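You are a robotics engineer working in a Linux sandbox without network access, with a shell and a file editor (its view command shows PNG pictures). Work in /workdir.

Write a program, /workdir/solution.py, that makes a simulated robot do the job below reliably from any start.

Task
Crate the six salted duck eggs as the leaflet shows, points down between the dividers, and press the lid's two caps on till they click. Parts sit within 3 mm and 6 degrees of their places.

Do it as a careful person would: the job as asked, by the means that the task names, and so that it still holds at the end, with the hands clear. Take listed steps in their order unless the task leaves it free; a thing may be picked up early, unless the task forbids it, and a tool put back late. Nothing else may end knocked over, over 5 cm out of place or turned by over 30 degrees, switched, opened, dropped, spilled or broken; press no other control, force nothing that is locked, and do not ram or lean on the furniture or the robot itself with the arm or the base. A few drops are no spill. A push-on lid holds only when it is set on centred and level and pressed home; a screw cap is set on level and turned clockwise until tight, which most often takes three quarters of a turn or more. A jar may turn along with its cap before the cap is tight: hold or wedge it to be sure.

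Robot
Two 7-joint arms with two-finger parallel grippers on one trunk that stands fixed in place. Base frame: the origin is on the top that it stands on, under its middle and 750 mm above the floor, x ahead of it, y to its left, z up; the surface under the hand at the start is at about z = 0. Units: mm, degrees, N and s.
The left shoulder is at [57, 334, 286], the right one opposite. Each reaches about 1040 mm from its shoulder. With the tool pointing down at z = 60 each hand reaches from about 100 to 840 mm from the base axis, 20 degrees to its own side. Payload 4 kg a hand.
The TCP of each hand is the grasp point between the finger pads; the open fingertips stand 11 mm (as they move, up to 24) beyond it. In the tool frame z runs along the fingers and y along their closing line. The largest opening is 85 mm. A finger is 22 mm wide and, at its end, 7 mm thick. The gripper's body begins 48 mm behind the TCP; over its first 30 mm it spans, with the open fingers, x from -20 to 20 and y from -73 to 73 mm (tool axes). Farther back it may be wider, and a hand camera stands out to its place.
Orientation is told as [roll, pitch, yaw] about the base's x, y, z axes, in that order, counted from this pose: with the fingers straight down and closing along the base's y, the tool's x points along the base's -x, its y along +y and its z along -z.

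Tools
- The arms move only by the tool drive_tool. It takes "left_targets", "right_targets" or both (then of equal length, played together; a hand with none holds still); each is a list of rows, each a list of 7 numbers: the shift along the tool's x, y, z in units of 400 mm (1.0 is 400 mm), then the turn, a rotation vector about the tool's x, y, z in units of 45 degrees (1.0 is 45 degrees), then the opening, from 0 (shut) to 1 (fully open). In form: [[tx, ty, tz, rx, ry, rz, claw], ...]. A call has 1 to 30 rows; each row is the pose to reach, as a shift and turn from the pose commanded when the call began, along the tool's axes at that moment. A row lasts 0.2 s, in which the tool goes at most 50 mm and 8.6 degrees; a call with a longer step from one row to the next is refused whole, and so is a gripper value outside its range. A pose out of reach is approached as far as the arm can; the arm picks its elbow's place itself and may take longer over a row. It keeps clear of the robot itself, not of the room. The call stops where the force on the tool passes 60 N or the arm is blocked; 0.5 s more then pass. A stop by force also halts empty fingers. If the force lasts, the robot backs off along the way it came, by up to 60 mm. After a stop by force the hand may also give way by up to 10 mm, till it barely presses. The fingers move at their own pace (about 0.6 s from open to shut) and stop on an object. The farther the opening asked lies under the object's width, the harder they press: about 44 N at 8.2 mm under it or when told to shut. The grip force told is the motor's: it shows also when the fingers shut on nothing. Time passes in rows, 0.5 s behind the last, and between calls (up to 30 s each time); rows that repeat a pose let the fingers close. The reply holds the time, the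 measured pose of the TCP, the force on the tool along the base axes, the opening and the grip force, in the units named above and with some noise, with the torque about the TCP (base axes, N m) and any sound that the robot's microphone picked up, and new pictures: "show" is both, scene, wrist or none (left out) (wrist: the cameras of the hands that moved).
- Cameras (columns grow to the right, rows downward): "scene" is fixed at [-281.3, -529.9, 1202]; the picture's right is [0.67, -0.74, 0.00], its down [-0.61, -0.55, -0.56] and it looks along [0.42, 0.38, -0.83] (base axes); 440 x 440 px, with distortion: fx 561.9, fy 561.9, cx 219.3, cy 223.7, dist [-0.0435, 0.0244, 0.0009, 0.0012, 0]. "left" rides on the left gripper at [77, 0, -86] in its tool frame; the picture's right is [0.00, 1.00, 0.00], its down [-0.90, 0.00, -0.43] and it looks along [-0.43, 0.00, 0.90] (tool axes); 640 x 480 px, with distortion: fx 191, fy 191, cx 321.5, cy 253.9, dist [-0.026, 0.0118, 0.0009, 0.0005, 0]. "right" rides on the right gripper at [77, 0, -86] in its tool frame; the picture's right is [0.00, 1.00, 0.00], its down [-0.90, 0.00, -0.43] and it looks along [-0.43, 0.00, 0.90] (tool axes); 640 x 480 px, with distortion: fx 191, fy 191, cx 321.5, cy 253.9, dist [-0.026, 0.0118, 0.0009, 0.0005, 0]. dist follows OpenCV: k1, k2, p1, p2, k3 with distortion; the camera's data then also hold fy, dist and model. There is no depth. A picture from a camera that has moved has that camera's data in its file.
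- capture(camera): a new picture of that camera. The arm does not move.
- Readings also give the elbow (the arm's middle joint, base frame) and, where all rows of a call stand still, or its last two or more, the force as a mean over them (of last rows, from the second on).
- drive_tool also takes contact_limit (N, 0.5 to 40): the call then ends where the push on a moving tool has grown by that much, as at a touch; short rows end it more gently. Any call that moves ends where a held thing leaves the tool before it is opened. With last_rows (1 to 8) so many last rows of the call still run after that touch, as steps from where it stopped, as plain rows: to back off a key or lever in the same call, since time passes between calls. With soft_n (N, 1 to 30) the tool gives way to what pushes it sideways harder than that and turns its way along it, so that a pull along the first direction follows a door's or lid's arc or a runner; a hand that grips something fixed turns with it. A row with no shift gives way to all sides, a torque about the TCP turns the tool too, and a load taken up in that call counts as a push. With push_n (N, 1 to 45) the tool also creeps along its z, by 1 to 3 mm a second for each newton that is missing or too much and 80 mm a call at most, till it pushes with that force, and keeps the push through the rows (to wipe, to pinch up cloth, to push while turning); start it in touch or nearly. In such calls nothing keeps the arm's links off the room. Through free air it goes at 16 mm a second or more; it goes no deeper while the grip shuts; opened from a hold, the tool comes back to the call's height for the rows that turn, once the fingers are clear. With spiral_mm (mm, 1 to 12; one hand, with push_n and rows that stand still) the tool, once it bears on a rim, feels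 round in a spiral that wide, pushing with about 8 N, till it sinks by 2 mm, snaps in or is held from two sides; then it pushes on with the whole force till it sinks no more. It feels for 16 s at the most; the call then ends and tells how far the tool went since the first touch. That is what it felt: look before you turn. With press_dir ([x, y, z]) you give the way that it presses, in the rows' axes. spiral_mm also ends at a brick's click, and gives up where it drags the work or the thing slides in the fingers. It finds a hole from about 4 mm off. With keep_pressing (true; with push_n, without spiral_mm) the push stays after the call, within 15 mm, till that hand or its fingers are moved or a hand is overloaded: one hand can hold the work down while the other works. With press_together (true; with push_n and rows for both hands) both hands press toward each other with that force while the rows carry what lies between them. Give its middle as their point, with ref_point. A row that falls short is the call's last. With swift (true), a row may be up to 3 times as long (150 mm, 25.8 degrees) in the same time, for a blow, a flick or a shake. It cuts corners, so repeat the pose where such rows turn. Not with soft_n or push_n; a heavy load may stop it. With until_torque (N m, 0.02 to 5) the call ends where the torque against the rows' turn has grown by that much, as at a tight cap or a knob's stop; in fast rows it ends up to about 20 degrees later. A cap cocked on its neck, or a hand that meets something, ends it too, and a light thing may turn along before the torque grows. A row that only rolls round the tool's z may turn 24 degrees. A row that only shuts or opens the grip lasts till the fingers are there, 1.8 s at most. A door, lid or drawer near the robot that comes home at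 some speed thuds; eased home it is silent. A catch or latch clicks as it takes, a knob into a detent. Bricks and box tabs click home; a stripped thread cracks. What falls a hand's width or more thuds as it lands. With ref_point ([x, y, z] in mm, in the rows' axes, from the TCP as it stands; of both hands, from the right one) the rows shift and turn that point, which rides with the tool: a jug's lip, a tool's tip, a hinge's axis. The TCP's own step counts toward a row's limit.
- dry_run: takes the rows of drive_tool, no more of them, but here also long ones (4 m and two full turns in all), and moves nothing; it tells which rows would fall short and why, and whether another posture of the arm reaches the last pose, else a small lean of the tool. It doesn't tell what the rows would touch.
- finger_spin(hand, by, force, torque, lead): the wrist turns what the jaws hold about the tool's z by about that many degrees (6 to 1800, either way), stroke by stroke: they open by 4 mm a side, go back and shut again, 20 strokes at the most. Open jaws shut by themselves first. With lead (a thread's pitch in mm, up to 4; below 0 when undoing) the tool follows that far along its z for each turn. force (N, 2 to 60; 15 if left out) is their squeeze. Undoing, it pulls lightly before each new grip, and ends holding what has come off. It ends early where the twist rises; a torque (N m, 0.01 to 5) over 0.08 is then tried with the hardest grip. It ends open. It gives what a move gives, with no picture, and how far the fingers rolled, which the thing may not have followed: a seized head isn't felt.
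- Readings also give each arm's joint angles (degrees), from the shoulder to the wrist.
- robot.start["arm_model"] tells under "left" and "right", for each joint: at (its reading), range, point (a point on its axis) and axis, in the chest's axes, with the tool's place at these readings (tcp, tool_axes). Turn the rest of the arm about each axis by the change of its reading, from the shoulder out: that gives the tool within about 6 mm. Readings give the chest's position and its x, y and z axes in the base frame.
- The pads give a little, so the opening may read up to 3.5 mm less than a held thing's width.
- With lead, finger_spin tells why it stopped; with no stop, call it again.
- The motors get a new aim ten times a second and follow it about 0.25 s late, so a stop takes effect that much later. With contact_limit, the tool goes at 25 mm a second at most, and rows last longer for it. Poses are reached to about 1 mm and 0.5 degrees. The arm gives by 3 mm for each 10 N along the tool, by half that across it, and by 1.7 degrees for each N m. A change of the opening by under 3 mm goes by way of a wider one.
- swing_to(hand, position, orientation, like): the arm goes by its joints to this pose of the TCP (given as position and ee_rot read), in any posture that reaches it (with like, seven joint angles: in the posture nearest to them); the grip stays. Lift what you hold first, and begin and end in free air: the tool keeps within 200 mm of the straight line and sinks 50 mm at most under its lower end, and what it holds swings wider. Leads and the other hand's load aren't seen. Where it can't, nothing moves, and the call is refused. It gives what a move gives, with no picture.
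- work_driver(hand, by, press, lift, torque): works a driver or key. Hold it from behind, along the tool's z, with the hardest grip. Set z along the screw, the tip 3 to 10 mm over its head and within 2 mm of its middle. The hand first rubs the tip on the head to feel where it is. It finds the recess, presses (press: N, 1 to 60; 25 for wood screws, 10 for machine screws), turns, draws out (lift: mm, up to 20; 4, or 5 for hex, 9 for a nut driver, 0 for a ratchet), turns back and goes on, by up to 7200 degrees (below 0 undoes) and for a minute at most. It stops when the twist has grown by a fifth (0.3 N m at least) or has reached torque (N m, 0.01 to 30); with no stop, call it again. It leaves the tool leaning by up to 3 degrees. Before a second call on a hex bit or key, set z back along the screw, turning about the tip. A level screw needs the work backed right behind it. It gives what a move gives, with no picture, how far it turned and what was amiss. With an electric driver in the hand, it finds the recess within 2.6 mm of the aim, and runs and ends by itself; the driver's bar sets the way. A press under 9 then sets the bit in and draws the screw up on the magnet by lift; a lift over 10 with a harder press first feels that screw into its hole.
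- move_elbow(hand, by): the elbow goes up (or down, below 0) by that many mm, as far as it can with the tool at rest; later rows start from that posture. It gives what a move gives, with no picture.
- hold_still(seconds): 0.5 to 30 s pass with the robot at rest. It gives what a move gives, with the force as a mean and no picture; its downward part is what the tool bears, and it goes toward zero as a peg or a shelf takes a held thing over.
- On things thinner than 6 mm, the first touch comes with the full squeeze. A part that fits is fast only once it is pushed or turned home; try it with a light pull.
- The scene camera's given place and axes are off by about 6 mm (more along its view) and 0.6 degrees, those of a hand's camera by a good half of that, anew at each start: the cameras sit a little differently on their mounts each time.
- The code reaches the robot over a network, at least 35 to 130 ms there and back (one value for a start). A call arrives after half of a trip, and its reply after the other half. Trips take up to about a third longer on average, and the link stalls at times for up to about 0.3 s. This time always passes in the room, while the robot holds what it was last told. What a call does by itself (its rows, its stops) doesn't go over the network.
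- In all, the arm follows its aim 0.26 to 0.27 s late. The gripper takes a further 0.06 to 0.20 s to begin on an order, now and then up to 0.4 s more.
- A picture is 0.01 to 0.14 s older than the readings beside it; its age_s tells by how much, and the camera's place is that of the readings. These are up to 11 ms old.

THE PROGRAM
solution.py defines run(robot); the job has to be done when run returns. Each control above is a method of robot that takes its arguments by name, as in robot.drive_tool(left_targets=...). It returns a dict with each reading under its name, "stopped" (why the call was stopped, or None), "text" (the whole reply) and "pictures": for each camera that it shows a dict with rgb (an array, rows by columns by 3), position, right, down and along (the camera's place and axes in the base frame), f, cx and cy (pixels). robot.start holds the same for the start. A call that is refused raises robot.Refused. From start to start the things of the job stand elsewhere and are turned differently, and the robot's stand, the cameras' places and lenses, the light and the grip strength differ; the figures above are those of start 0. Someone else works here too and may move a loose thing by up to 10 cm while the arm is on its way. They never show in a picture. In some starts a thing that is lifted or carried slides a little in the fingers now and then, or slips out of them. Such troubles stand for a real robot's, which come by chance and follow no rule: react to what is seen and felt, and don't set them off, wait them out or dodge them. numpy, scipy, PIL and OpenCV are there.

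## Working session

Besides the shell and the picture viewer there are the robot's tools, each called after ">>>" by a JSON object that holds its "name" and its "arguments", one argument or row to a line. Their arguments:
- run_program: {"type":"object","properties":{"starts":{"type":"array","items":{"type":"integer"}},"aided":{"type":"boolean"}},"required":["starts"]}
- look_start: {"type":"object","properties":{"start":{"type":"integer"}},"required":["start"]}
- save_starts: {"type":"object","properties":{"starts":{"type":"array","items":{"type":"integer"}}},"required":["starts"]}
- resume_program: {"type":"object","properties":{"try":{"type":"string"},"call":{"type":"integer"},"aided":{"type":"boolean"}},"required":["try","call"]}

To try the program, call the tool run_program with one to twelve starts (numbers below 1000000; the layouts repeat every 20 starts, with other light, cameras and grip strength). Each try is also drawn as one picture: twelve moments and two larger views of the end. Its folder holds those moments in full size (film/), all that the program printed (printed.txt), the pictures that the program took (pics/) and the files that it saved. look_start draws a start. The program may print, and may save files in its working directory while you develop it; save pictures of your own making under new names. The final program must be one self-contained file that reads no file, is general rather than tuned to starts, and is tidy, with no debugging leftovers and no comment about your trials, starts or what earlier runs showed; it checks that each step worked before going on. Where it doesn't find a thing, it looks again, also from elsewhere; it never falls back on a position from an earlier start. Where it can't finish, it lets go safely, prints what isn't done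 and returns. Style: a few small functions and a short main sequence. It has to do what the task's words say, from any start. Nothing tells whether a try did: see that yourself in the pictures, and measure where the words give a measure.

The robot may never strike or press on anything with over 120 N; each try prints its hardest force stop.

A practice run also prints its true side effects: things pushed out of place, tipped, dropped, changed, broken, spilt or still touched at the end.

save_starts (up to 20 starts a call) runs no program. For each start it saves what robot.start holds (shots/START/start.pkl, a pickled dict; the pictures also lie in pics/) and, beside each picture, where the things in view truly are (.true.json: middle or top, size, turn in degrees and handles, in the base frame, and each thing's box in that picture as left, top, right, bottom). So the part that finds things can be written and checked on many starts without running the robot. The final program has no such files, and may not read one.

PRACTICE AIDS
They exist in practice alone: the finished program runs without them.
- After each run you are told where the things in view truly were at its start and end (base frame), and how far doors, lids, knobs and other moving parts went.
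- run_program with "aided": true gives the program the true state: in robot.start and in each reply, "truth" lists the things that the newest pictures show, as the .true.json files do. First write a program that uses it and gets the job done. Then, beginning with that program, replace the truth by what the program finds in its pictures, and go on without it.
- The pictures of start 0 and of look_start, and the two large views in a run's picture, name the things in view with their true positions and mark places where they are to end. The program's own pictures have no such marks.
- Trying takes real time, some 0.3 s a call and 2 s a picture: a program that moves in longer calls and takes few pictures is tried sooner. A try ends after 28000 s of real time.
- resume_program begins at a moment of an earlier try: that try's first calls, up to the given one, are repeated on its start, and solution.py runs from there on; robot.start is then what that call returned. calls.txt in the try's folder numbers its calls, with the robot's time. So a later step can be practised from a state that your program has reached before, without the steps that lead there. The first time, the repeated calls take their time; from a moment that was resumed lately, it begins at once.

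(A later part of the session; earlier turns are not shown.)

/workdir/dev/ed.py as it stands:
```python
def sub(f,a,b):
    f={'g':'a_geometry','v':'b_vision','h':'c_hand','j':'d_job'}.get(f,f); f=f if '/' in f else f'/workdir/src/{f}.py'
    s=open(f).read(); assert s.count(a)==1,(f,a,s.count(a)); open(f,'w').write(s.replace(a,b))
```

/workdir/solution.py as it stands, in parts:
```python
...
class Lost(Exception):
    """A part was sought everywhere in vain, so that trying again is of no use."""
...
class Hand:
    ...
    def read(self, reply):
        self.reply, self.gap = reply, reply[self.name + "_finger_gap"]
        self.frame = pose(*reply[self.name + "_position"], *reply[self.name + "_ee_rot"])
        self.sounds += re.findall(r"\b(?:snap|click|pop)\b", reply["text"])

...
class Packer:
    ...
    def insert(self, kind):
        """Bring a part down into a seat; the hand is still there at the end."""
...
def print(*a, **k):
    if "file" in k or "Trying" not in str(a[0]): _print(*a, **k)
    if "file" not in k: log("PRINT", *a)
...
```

```bash
cd /workdir && cat src/c_hand.py; cat dev/hooks.py dev/x_slip.py dev/x_div2.py dev/ed.py; dev/P 42
```

```text
# ---------------------------------------------------------------- moving

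TOOL = np.diag([-1.0, 1, -1, 1])
CAMERA, WRIST = (-77, 0, 86), (0, 0, 309)
NEAR_X, FAR_X = 170, 500  # clear of the trunk and of the leaflet
BODY = [(0, 0, -20), (0, 0, 50), CAMERA, (0, 0, 120), (0, 0, 210), WRIST]


def between(a, b, share, turn_share=None):
    """The pose that lies that share of the way from a to b."""
    turn = Rotation.from_matrix(b[:3, :3] @ a[:3, :3].T).as_rotvec()
    frame = a + share * (b - a)
    frame[:3, :3] = Rotation.from_rotvec(turn * (turn_share or share)).as_matrix() @ a[:3, :3]
    return frame


def turn_between(a, b):
    return np.degrees(Rotation.from_matrix(b[:3, :3] @ a[:3, :3].T).magnitude())


class Hand:
    """One arm. Its frame lies at the TCP: z up the wrist, y along the closing line, the camera at -x."""

    def __init__(self, robot, name, side):
        self.robot, self.name, self.side, self.other = robot, name, side, None
        self.shoulder, self.mount = np.array([60, 330 * side, 286]), np.eye(4)
        self.load, self.source, self.sounds = np.eye(4), np.eye(4), []
        self.read(robot.start)
        self.aim, self.opening = self.frame, 85

    def read(self, reply):
        self.reply, self.gap = reply, reply[self.name + "_finger_gap"]
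        self.frame = pose(*reply[self.name + "_position"], *reply[self.name + "_ee_rot"])
        self.sounds += re.findall(r"\b(?:snap|click|pop)\b", reply["text"])

    def drive(self, path, options):
        rows = [np.r_[s[:3, 3] / 400, Rotation.from_matrix(s[:3, :3]).as_rotvec(degrees=True) / 45,
                      self.opening / 85].tolist() for s in TOOL @ inv(self.aim) @ path @ TOOL]
        self.read(self.robot.drive_tool(**{self.name + "_targets": rows}, **options))
        short, askew = distance(path[-1], self.frame), turn_between(path[-1], self.frame)
        there = not self.reply["stopped"] and short < 12 and askew < 4
        self.aim = between(path[-1], self.frame, 0.5 if there and short < 5 else 1, 0.2 if askew < 1.5 else 1)
        return there

    def move(self, *stops, step=40, **options):
        """Go through these poses in straight lines; tells whether the last one was reached."""
        path = []
        for a, b in zip((self.aim, *stops), stops):
            count = 1 + int(max(distance(a, b) / step, turn_between(a, b) / 8))
            path += [between(a, b, (k + 1) / count) for k in range(count)]
        return all(self.drive(path[k:k + 30], options) for k in range(0, len(path), 30))

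    def grip(self, opening):
        self.opening = np.clip(opening, 0, 85)
        self.move(self.aim, self.aim)

    def rise(self, by, **options):
        return self.move(raised(self.aim, by), **options)

    def holds(self):
        return self.gap > 1.5 and self.reply[self.name + "_finger_force"] > 2

    def clicked(self):
        return self.sounds[-1:] in (["snap"], ["click"])

    def reach(self, frame):
        return norm(carry(frame, WRIST) - self.shoulder)

    def easy_yaw(self, frame):
        """The yaw that leaves the last joint in the middle of its range."""
        return heading(carry(frame, WRIST) - self.shoulder) + 180

    def twist(self, frame):
        return wrap(numbers(frame)[5] - self.easy_yaw(frame))

    def strain(self, frame):
        """Near 0 for an easy pose; it grows toward the arm's limits, the other arm's shoulder and the trunk."""
        reach, twist = self.reach(frame), abs(self.twist(frame))
        limits = (300 - reach) / 35, (272 - reach) / 8, (reach - 670) / 16, (twist - 110) / 50
        to_other, to_trunk = norm(frame[:2, 3] - self.other.shoulder[:2]), norm(carry(frame, WRIST)[:2])
        return max(0, *limits, (185 - to_other) / 13, (90 - to_trunk) / 40) ** 2 + twist / 1000

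    def eased(self, frame, least=295):
        """The pose, shifted outward if the wrist would be too near the shoulder."""
        while self.reach(frame) < least:
            frame = pose(*3 * unit(frame[:2, 3] - self.shoulder[:2])) @ frame
        return frame

    def travel(self, target, height=160):
        """Up, across at that height or more (upright in the middle of a wide turn), and warily down to target."""
        start, end = (np.r_[numbers(f)[:5], self.easy_yaw(f) + self.twist(f)] for f in (self.aim, target))
        start[2], end[2] = max(start[2], height), max(end[2], height)
        stops = np.linspace(start, end, 2 + int(max(abs(end - start) / (80, 80, 80, 15, 15, 15))))
        for stop in stops:
            roll, pitch = stop[3:5] * min(80, abs(stop[5] - start[5]), abs(stop[5] - end[5])) / 80
            stop[2:5] += np.hypot(roll, pitch), -roll, -pitch
        least = min(295, self.reach(pose(*start)), self.reach(pose(*end)))
        across = self.move(*(self.eased(pose(*stop), least) for stop in stops))
        if not across or (target[2, 3] < height and not self.move(target, step=5, contact_limit=6)):
            if "would meet" in self.reply["text"]:
                self.move(pose(40, 30 * self.side) @ self.aim, step=5, contact_limit=6)
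            raise Trouble(f"the {self.name} hand was stopped on its way")

    def swing(self, frame, last_joint=0):
        """Go there in the elbow-up posture, from which the whole table is within the joints' ranges."""
        place = numbers(frame).tolist()
        self.read(self.robot.swing_to(hand=self.name, position=place[:3], orientation=place[3:],
                                      like=[0, 10, 0, 120, 0, 55, last_joint]))
        self.aim = self.frame
        if distance(frame, self.frame) > 5 or turn_between(frame, self.frame) > 2:
            raise Trouble(f"the {self.name} arm did not reach its working posture")

    def get_ready(self):
        self.move(pose(360, 330 * self.side, 200))
        self.robot.move_elbow(hand=self.name, by=200)
        self.swing(pose(360, 330 * self.side, 200, yaw=90 * self.side), 90)

    def station(self, frame):
        """Go to a place in free air, and unwind the arm there if it has wound up."""
        self.travel(frame, frame[2, 3])
        if abs(self.reply[self.name + "_joint angles"][2]) > 25:
            self.swing(frame)

    def make_way(self, *places):
        """Wait on this hand's own side, clear of the other hand and of these places."""
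        out = max(30, *(self.side * place[1, 3] for place in (self.other.frame, *places)))
        spot = pose(400 - 0.65 * out, self.side * (300 + out), 200, yaw=180)
        if distance(spot, self.frame) > 20:
            self.station(spot)

    def watch(self, work, slant):
        """Come as close as will do to the other hand's pose, to see it at that angle to its closing line."""
        def option(bearing, turn, lean, away):
            near = pose(*work[:2, 3], min(work[2, 3] + 35 + away, 215), yaw=bearing * self.side)
            near = near @ pose(150 + away, pitch=lean) @ pose(yaw=turn)
            aside, body = pose(0, 60 * self.side, 40) @ near, carry(near, BODY)
            room = min(norm(body[:, None] - carry(work, BODY), axis=2).min() - 160, FAR_X - body[:3, 0].max(), 0)
            sight = 90 - abs(angle_between(unit(carry(near, CAMERA)[:2] - work[:2, 3]), work[:2, 1]) - 90)
            flaws = room / 30, (sight - slant) / 50, (abs(turn) - 70) / 40, away / 80
            return 3 * max(self.strain(near), self.strain(aside)) + norm(flaws) ** 2, near, aside

        choices = itertools.product(range(0, 120, 15), (-70, -45, 45, 70, 95), (0, 18), (0, 40))
        _, near, aside = cheapest(itertools.starmap(option, choices))
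        self.opening = 10
        with suppress(Trouble):
            self.travel(aside)
            self.move(near)

    def look_round(self, place, beyond):
        """Pictures of a place from three sides, with the fingers that far beyond it."""
        self.other.make_way(place)
        views, self.opening = [], 85
        over = pose(np.clip(place[0, 3], NEAR_X, FAR_X - 20), place[1, 3], max(150, place[2, 3] + 90))
        for twist in (-90, 0, 90):
            self.travel(self.eased(over @ pose(yaw=self.easy_yaw(over) + twist) @ pose(beyond)), 150)
            views.append(self.look())
        return views

    def look(self):
        picture = self.robot.capture(camera=self.name)["pictures"][self.name]
        return View(picture, self.mount, [(gripper_shape(hand.gap), hand.frame) for hand in (self, self.other)])

# ================= dev hooks
import pickle, os, warnings; warnings.simplefilter("ignore")
np.set_printoptions(precision=1, suppress=True, linewidth=200)
class Spy:
    def __init__(s, robot):
        s.r, s.start, s.Refused, s.n = robot, robot.start, robot.Refused, 0
        s.truth = robot.start.get("truth"); s.f = open("log.txt", "w"); s.known = set(); s.note(robot.start, quiet=True)
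    def note(s, r, quiet=False):
        if r.get("truth"): r["truth"] = [t for t in r["truth"] if "tilt" in t]
        for t in r.get("truth") or []:
            key = (t["name"], tuple(t["centre"]), t["tilt"], t["yaw"] if "egg" != t["name"][-3:] and "cap" not in t["name"] else 0)
            if key not in s.known:
                new = not quiet and not any(k[0] == key[0] and norm(np.subtract(k[1], key[1])) < 6 for k in s.known)
                free = all(r[h + "_finger_force"] < 4 or r[h + "_finger_gap"] < 1 or norm(np.subtract(r[h + "_position"], key[1])) > 60 for h in ("left", "right") if h + "_position" in r)
                s.known.add(key); s.log("      TRUE", *key, "MOVED@%d" % s.n if new and free else "")
        if r.get("truth"): s.truth = r["truth"]
    def log(s, *a): print(*a, file=s.f, flush=True)
    def __getattr__(s, name):
        def call(**kw):
            try: r = getattr(s.r, name)(**kw)
            except s.r.Refused as e:
                s.log("REFUSED", name, e); raise
            s.n += 1
            h = kw.get("hand") or kw.get("camera") or ("left" if "left_targets" in kw else "right")
            if name in ("capture", "dry_run"): s.log(s.n, name, h); s.note(r); return r
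            extra = [l for l in r["text"].split("\n") if l and not l.startswith(("left_", "right_", "chest", "t:")) and "joints allow" not in l]
            extra = [e.replace("the force on the tool changed by as much as was asked; the commanded pose now lies on the row's line, as far along as the tool got", "TOUCH") for e in extra]
            s.log(s.n, name[:5], h[0], r["t"], {k: (len(v) if k.endswith("targets") else v) for k, v in kw.items() if k not in ("hand", "position", "orientation", "like") and not k.endswith("targets")} or "",
                  r[h + "_position"], r[h + "_ee_rot"], "F", r[h + "_contact_force"], "g", r[h + "_finger_gap"], r[h + "_finger_force"], "j", [int(a) for a in r[h + "_joint angles"]], *extra)
            s.note(r)
            if r.get("truth") and r[h + "_finger_force"] > 4 and r[h + "_finger_gap"] > 1:
                H = pose(*r[h + "_position"], *r[h + "_ee_rot"])
                t = min((t for t in r["truth"] if "board" not in t["name"] and "crate" not in t["name"]), key=lambda t: norm(carry(H, (0, 0, -25)) - t["centre"]))
                s.log("      INHAND", t["name"], carry(inv(H), t["centre"]), t["tilt"])
            return r
        return call
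SPY = []
def log(*a): SPY[0].log("   ", *a)
_look = Hand.look
def look(self):
    v = _look(self)
    p = dict(v.picture); p["rgb"] = cv2.imencode(".png", p["rgb"])[1]
    pickle.dump(dict(picture=p, mount=self.mount, hands=[(h.gap, h.frame) for h in (self, self.other)], truth=SPY[0].truth), open(f"v{SPY[0].n:03d}_{self.name}.pkl", "wb"))
    return v
Hand.look = look
_fit = fit
def fit(views, shape, frame, spread, *a, **k):
    out = _fit(views, shape, frame, spread, *a, **k)
    if not (len(views) == 1 and "camera_spread" in k): log("fit", len(views), np.ptp(shape.corners, axis=0).round().astype(int), numbers(out[0]), "d", numbers(inv(frame) @ out[0]), "score %.2f" % out[1])
    return out
_print = print
def print(*a, **k):
    if "file" in k or "Trying" not in str(a[0]): _print(*a, **k)
    if "file" not in k: log("PRINT", *a)
_pack = Packer.pack
def pack(self, kind):
    log("=====", kind.name); _pack(self, kind)
Packer.pack = pack
_lower = Packer.lower
def lower(self, kind):
    hand = self.worker; goal = self.goal; log("held", hand.name, numbers(hand.load)); r = _lower(self, kind)
    log("lowered %s%s%.0f:%.1f" % ("" if r else "!", hand.name[0], tilt(hand.load), (hand.frame @ hand.load - goal)[2, 3])); return r
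Packer.lower = lower
_check = Packer.check
def check(self, kind):
    o = _check(self, kind); seat = self.seat; extra = ()
    if SPY[0].truth:
        t = min(SPY[0].truth, key=lambda t: norm((self.crate @ seat)[:3, 3] - t['centre']) + 999 * (not t['name'].endswith(kind.name))); extra = ('true', carry(inv(self.crate @ seat), t['centre']), t['tilt'])
    log('RESULT', kind.name, numbers(o), 'tilt %.1f' % tilt(o), *extra); return o
Packer.check = check
_run = run
def run(robot):
    SPY.append(Spy(robot))
    _run(SPY[0])
    T = SPY[0].truth or []
    for c in (t for t in T if t["name"] == "egg crate"):
        C = pose(*c["centre"][:2], yaw=c["yaw"]); out = []
        for kind, seat in [(k, s) for k in (LONG, SHORT, EGG, LID, CAP) for s in k.seats]:
            P = (C @ seat)[:3, 3] + (0, 0, 35 * (kind is LID))
            t = min(T, key=lambda t: norm(P - t['centre']) + 999 * (not t['name'].endswith(kind.name))); out.append("%.0f/%d" % (norm(P - t["centre"]), t["tilt"]))
        log("FINAL", *out)

# deliberate slips: the first carry of these steps
RNG = np.random.default_rng(); MODE = RNG.random() < 0.5
SLIPS = [3 + int(RNG.integers(5)), 8, 8, 8] if MODE else [10, 11, 11, 11]
if MODE: del STEPS[9:]
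_travel = Hand.travel
_pick = Packer.pick
ARM = []
def pick(self, kind, part, grip):
    _pick(self, kind, part, grip)
    if len(self.packed) in SLIPS and kind in STEPS: SLIPS.remove(len(self.packed)); ARM.append((self.worker, kind))
Packer.pick = pick
def travel(hand, *a):
    if not (ARM and ARM[0][0] is hand): return _travel(hand, *a)
    kind = ARM.pop()[1]; robot = hand.robot; rng = np.random.default_rng()
    class R:
        def drive_tool(s, **kw):
            rows = kw[hand.name + "_targets"]; k = min(len(rows), int(rng.integers(3, 8) if kind is EGG else rng.integers(4, 15))); rows = [list(r) for r in (rows + rows[-1:] * 3)[:k + 3]]
            for r in rows[k:]: r[6] = (kind.width + 12) / 85
            hand.read(robot.drive_tool(**{hand.name + "_targets": rows})); hand.robot = robot; hand.aim = hand.frame; hand.opening = kind.width + 12
            raise Trouble("%s dropped at row %d" % (kind.name, k))
    hand.robot = R(); _travel(hand, *a)
Hand.travel = travel
_pf = Packer.pick_fallen
def pick_fallen(self, kind, f):
    t = min(SPY[0].truth, key=lambda t: norm(f[:3, 3] - t["centre"]) + 999 * (not t["name"].endswith(kind.name)))
    s = "PRINT pf %s %s t%.0f/%d e%.0f" % (kind.name, f[:3, 3].astype(int), tilt(f), t["tilt"], norm(f[:3, 3] - t["centre"]))
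    try: _pf(self, kind, f); log(s, "ok>%.0f" % tilt(self.worker.source))
    except Trouble as t: log(s, str(t)[4:30]); raise
Packer.pick_fallen = pick_fallen

# deliberate slips: the first carry of these steps
RNG = np.random.default_rng(); MODE = RNG.random() < 0.5
SLIPS = [0, 1, 2]
_travel = Hand.travel
_pick = Packer.pick
ARM = []
def pick(self, kind, part, grip):
    _pick(self, kind, part, grip)
    if len(self.packed) in SLIPS and kind in STEPS: SLIPS.remove(len(self.packed)); ARM.append((self.worker, kind))
Packer.pick = pick
def travel(hand, *a):
    if not (ARM and ARM[0][0] is hand): return _travel(hand, *a)
    kind = ARM.pop()[1]; robot = hand.robot; rng = np.random.default_rng()
    class R:
        def drive_tool(s, **kw):
            rows = kw[hand.name + "_targets"]; k = min(len(rows), int(rng.integers(3, 8) if kind is EGG else rng.integers(3, 10))); rows = [list(r) for r in (rows + rows[-1:] * 3)[:k + 3]]
            for r in rows[k:]: r[6] = (kind.width + 12) / 85
            hand.read(robot.drive_tool(**{hand.name + "_targets": rows})); hand.robot = robot; hand.aim = hand.frame; hand.opening = kind.width + 12
            raise Trouble("%s dropped at row %d" % (kind.name, k))
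    hand.robot = R(); _travel(hand, *a)
Hand.travel = travel
_pf = Packer.pick_fallen
def pick_fallen(self, kind, f):
    t = min(SPY[0].truth, key=lambda t: norm(f[:3, 3] - t["centre"]) + 999 * (not t["name"].endswith(kind.name)))
    s = "PRINT pf %s %s t%.0f/%d e%.0f" % (kind.name, f[:3, 3].astype(int), tilt(f), t["tilt"], norm(f[:3, 3] - t["centre"]))
    try: _pf(self, kind, f); log(s, "ok>%.0f" % tilt(self.worker.source))
    except Trouble as t: log(s, str(t)[4:30]); raise
Packer.pick_fallen = pick_fallen


_pl = Packer.pick_flat
def pick_flat(self, kind, f):
    t = min(SPY[0].truth, key=lambda t: norm(f[:3, 3] - t["centre"]) + 999 * (not t["name"].endswith(kind.name)))
    s = "PRINT flat %s t%.0f/%d e%.0f" % (f[:3, 3].astype(int), tilt(f), t["tilt"], norm(f[:3, 3] - t["centre"]))
    try: _pl(self, kind, f); log(s, "ok", self.worker.name[0])
    except Trouble as t: log(s, self.worker.name[0]); raise
Packer.pick_flat = pick_flat
del STEPS[3:]
_persist = Packer.persist
def persist(self, action, *a, tries=6): return _persist(self, action, *a, tries=2 if tries == 4 else tries)
Packer.persist = persist
def sub(f,a,b):
    f={'g':'a_geometry','v':'b_vision','h':'c_hand','j':'d_job'}.get(f,f); f=f if '/' in f else f'/workdir/src/{f}.py'
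    s=open(f).read(); assert s.count(a)==1,(f,a,s.count(a)); open(f,'w').write(s.replace(a,b))
102: @187 SLIP; @387 cap dropped at row 6; @438 cap dropped at row 8; @450 fingers met something by cap; @467 cap dropped at row 6; @484 pf cap [ 308 -113    4] t180/180 e6 ok>115; @505 pf cap [ 347 -395   19] t90/90 e1 ok>25; @526 cap dropped at row 13; @601 no cap seen x2; @758 pf cap [295 -80  99] t0/0 e0 ok>0; @794 FINAL 0/0 0/0 0/0 0/1 0/1 1/2 0/0 1/0 2/2 0/0 1/0 1/0
103: @357 cap dropped at row 14; @406 pf cap [ 371 -136   19] t90/87 e1 ok>25; @428 cap dropped at row 10; @443 cap not in fingers; @456 fingers met something by cap; @473 cap dropped at row 11; @488 pf cap [ 352 -121   19] t90/87 e1 ok>25; @509 cap dropped at row 12; @522 pf cap [293  35  99] t0/0 e1 fingers met something by t; @522 fingers met something by cap; @538 pf cap [293  35  98] t0/0 e1 ok>0; @558 SLIP; @558 right hand stopped; @573 pf cap [ 300 -209   19] t90/87 e1 ok>25; @610 FINAL 0/0 0/0 0/0 1/2 1/1 1/0 1/2 1/0 1/3 1/0 1/0 0/0
104: @155 egg dropped at row 3; @383 pf egg [264 303  30] t78/76 e1 ok>33; @410 pf egg [426 255  40] t24/27 e1 ok>0; @431 egg dropped at row 4; @461 pf egg [407 142  21] t77/76 e1 ok>12; @462 SLIP; @462 left hand stopped; @486 pf egg [384 147  22] t94/91 e0 ok>29; @508 egg not in fingers; @533 egg dropped at row 5; @560 pf egg [433 116  21] t91/91 e1 ok>91; @579 pf egg [420 253  40] t91/91 e1 ok>26; @599 pf egg [425 246  40] t29/30 e1 ok>0; @620 egg dropped at row 7; @646 pf egg [472 172  23] t105/106 e1 ok>40; @666 pf egg [426 246  41] t37/39 e1 ok>0; @717 FINAL 0/0 1/0 1/0 0/1 1/1 1/1 0/0 0/1 0/1 336/0 500/0 308/0
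105: @336 cap dropped at row 14; @405 no cap seen x2; @466 pf cap [255 192  96] t0/2 e1 ok>0; @487 cap dropped at row 4; @504 cap dropped at row 10; @520 cap dropped at row 7; @544 pf cap [283  77  97] t90/87 e1 ok>90; @564 pf cap [ 302 -124   18] t90/87 e1 ok>25; @602 FINAL 1/0 0/0 1/0 1/4 1/3 1/3 1/4 1/1 1/1 1/0 0/0 0/0
107: @196 egg dropped at row 4; @283 pf egg [101 219  22] t64/76 e1 ok>64; @302 pf egg [356 217  40] t81/79 e1 ok>26; @322 pf egg [357 213  40] t26/26 e0 ok>0; @426 egg dropped at row 6; @456 pf egg [371  95  21] t75/76 e1 ok>75; @477 pf egg [443 221  40] t82/81 e0 ok>17; @505 pf egg [443 217  40] t16/15 e1 ok>0; @527 egg dropped at row 4; @550 pf egg [365 136  20] t77/76 e1 ok>77; @571 pf egg [442 221  39] t79/79 e1 ok>14; @593 egg dropped at row 4; @622 pf egg [404  57  21] t75/76 e1 ok>75; @643 pf egg [442 222  40] t83/82 e1 ok>18; @694 FINAL 0/0 0/0 1/0 0/1 0/0 0/0 1/1 1/1 1/0 345/0 490/0 306/0
108: @335 cap dropped at row 4; @384 cap dropped at row 9; @400 pf cap [ 395 -254   19] t90/88 e0 ok>25; @402 SLIP; @429 no cap seen; @461 pf cap [ 207 -583   12] t180/180 e2 ok>115; @481 pf cap [ 294 -447   10] t0/0 e1 ok>0; @502 cap dropped at row 13; @519 pf cap [ 339 -110   11] t90/90 e1 ok>90; @538 pf cap [ 304 -417   19] t90/90 e1 ok>45; @559 SLIP; @560 cap not in fingers; @579 cap dropped at row 8; @615 FINAL 0/0 0/0 1/0 0/2 1/0 1/2 1/1 1/1 1/1 1/0 0/0 0/0
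110: @355 cap dropped at row 5; @405 cap dropped at row 11; @420 pf cap [ 201 -109   10] t0/0 e1 fingers met something by t; @420 fingers met something by cap; @435 pf cap [ 202 -109   10] t0/0 e1 ok>0; @457 cap dropped at row 11; @473 pf cap [183 -18  96] t0/0 e1 ok>0; @494 cap dropped at row 13; @513 pf cap [175   8  97] t0/0 e2 ok>0; @550 FINAL 0/0 1/0 1/0 1/1 0/0 1/1 1/1 0/2 0/2 1/0 1/0 0/0
111: @224 egg dropped at row 5; @334 <other>; @334 pf egg [179 189  23] t113/107 e1 right hand stopped on; @334 right hand stopped; @362 <other>; @362 pf egg [180 189  25] t114/107 e2 right hand stopped on; @362 right hand stopped; @388 <other>; @388 pf egg [178 189  23] t112/107 e1 right hand stopped on; @388 right hand stopped; @416 <other>; @416 pf egg [179 189  23] t108/107 e1 right hand stopped on; @416 right hand stopped; @417 <other>; @417 right hand stopped; @418 <other>; @418 right hand stopped; @446 <other>; @446 pf egg [178 189  23] t112/107 e0 right hand stopped on; @446 right hand stopped; @473 <other>; @473 pf egg [179 189  23] t110/107 e1 right hand stopped on; ...; @510 The hands are not clear: right hand stopped; @510 FINAL 0/0 0/0 0/0 1/1 1/1 1/3 58/1 1/1 1/1 320/0 473/0 285/0
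112: @341 cap dropped at row 8; @388 pf cap [ 317 -157   11] t90/87 e0 ok>25; @409 cap dropped at row 11; @424 pf cap [ 355 -142    9] t0/0 e1 ok>0; @445 cap dropped at row 4; @461 cap dropped at row 5; @494 FINAL 0/0 0/0 0/0 1/0 1/3 1/4 1/0 1/0 1/2 0/0 1/0 1/0
115: @114 SLIP; @115 egg not in fingers; @139 SLIP; @139 left hand stopped; @272 egg dropped at row 7; @338 pf egg [353 302  41] t45/46 e1 egg not in fingers; @338 egg not in fingers; @361 pf egg [355 304  40] t123/52 e3 ok>123; @449 pf egg [438 298  39] t117/60 e3 ok>52; @477 pf egg [448 387  40] t114/112 e1 ok>49; @507 pf egg [447 388  41] t66/68 e1 ok>31; @536 pf egg [448 388  41] t30/32 e0 ok>0; @605 pf egg [530  79  21] t92/91 e1 ok>27; @633 pf egg [447 387  40] t23/24 e1 ok>0; @655 egg dropped at row 3; @678 pf egg [430 348  31] t82/83 e0 ok>17; @701 egg dropped at row 4; @724 pf egg [390 365  30] t76/76 e1 ok>11; @746 egg not in fingers; @772 egg dropped at row 6; @823 pf egg [ 527 -125   22] t96/92 e1 fingers met something by t; @823 fingers met something by egg; @884 pf egg [ 527 -125   22] t97/91 e1 ok>97; @913 pf egg [447 384  39] t94/91 e1 ok>29; @953 FINAL 0/0 0/0 0/0 0/0 2/2 1/2 1/1 1/2 1/1 324/0 496/0 318/0
117: @222 egg dropped at row 4 x2; @383 pf egg [272 272  22] t72/76 e1 ok>72; @408 pf egg [380 481  40] t79/79 e1 ok>14; @429 egg dropped at row 7; @455 pf egg [453 244  23] t96/91 e1 ok>31; @476 egg dropped at row 4; @508 no egg seen x8; @758 Stopped: no egg seen.; @759 FINAL 0/0 0/0 0/0 1/1 0/2 1/2 58/2 1/2 1/0 314/0 475/0 295/0
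118: @341 cap dropped at row 8; @390 cap dropped at row 13; @407 pf cap [130 -50  11] t90/87 e0 ok>25; @427 cap not in fingers; @444 cap dropped at row 8; @462 cap dropped at row 6; @478 pf cap [285 -39  98] t180/180 e2 ok>115; @498 pf cap [ 410 -409   19] t90/87 e1 ok>25; @528 cap did not go home; @550 FINAL 0/0 0/0 1/0 0/0 1/1 0/1 1/4 1/1 1/2 0/0 0/0 0/0
```

```bash
cd /workdir && python3 - <<'E'
import sys; sys.path.insert(0,'dev')
from ed import sub
sub('g','"""A part was sought everywhere in vain, so that trying again is of no use."""','"""Parts were sought in vain so often that trying again is of no use."""')
sub('j','''        self.astray = []  # the kinds of the parts that were reached for and are not packed
''','''        self.astray = []  # the kinds of the parts that were reached for and are not packed
        self.vain_searches = 0
''')
sub('j','''        raise Lost(f"no {kind.name} is to be seen")''','''        self.vain_searches += 1
        raise (Trouble if self.vain_searches < 6 else Lost)(f"no {kind.name} is to be seen")''')
E
cat src/*.py > solution.py; python3 -c "import solution"; awk 'length>120' solution.py | wc -l; python3 -m pyflakes solution.py 2>&1 | head; python3 - <<'E'
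import re,collections
s=open('/workdir/solution.py').read()
names=set(re.findall(r'def (\w+)',s))|set(re.findall(r'\b([A-Z][A-Z_]{2,})\b',s))|set(re.findall(r'self\.(\w+)',s))
print([n for n in names if len(re.findall(r'\b'+n+r'\b',s))<2])
E
grep -n -i "start\b\|trial\|debug\|truth\|open(" solution.py
```

```text
0
python3.13: No module named pyflakes
['BORDER_REPLICATE', 'INTER_CUBIC', 'run', 'RETR_LIST', 'CHAIN_APPROX_NONE']
309:    """The step that lays the outline on the most edges: random trials, then least squares."""
310:    trials = np.random.default_rng(0).normal(size=(1500, 12)) * spread * np.linspace(0, 1.2, 1500)[:, None]
312:    bins = np.clip(np.rint((trials @ rates.T - offsets[0]) * 4), 0, len(offsets) - 1).astype(int)
313:    step = trials[blurred[np.arange(len(peaks)), bins].sum(1).argmax()]
419:        self.read(robot.start)
482:        start, end = (np.r_[numbers(f)[:5], self.easy_yaw(f) + self.twist(f)] for f in (self.aim, target))
483:        start[2], end[2] = max(start[2], height), max(end[2], height)
484:        stops = np.linspace(start, end, 2 + int(max(abs(end - start) / (80, 80, 80, 15, 15, 15))))
486:            roll, pitch = stop[3:5] * min(80, abs(stop[5] - start[5]), abs(stop[5] - end[5])) / 80
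488:        least = min(295, self.reach(pose(*start)), self.reach(pose(*end)))
```

```bash
cd /workdir && sed -i 's/random trials, then/random samples, then/; s/\btrials\b/samples/g' src/b_vision.py && cat src/*.py > solution.py && python3 -c "import solution" && awk 'length>120' solution.py | wc -l && grep -n "samples" solution.py && cp -r src /tmp/src_055
```

```text
0
309:    """The step that lays the outline on the most edges: random samples, then least squares."""
310:    samples = np.random.default_rng(0).normal(size=(1500, 12)) * spread * np.linspace(0, 1.2, 1500)[:, None]
312:    bins = np.clip(np.rint((samples @ rates.T - offsets[0]) * 4), 0, len(offsets) - 1).astype(int)
313:    step = samples[blurred[np.arange(len(peaks)), bins].sum(1).argmax()]
```

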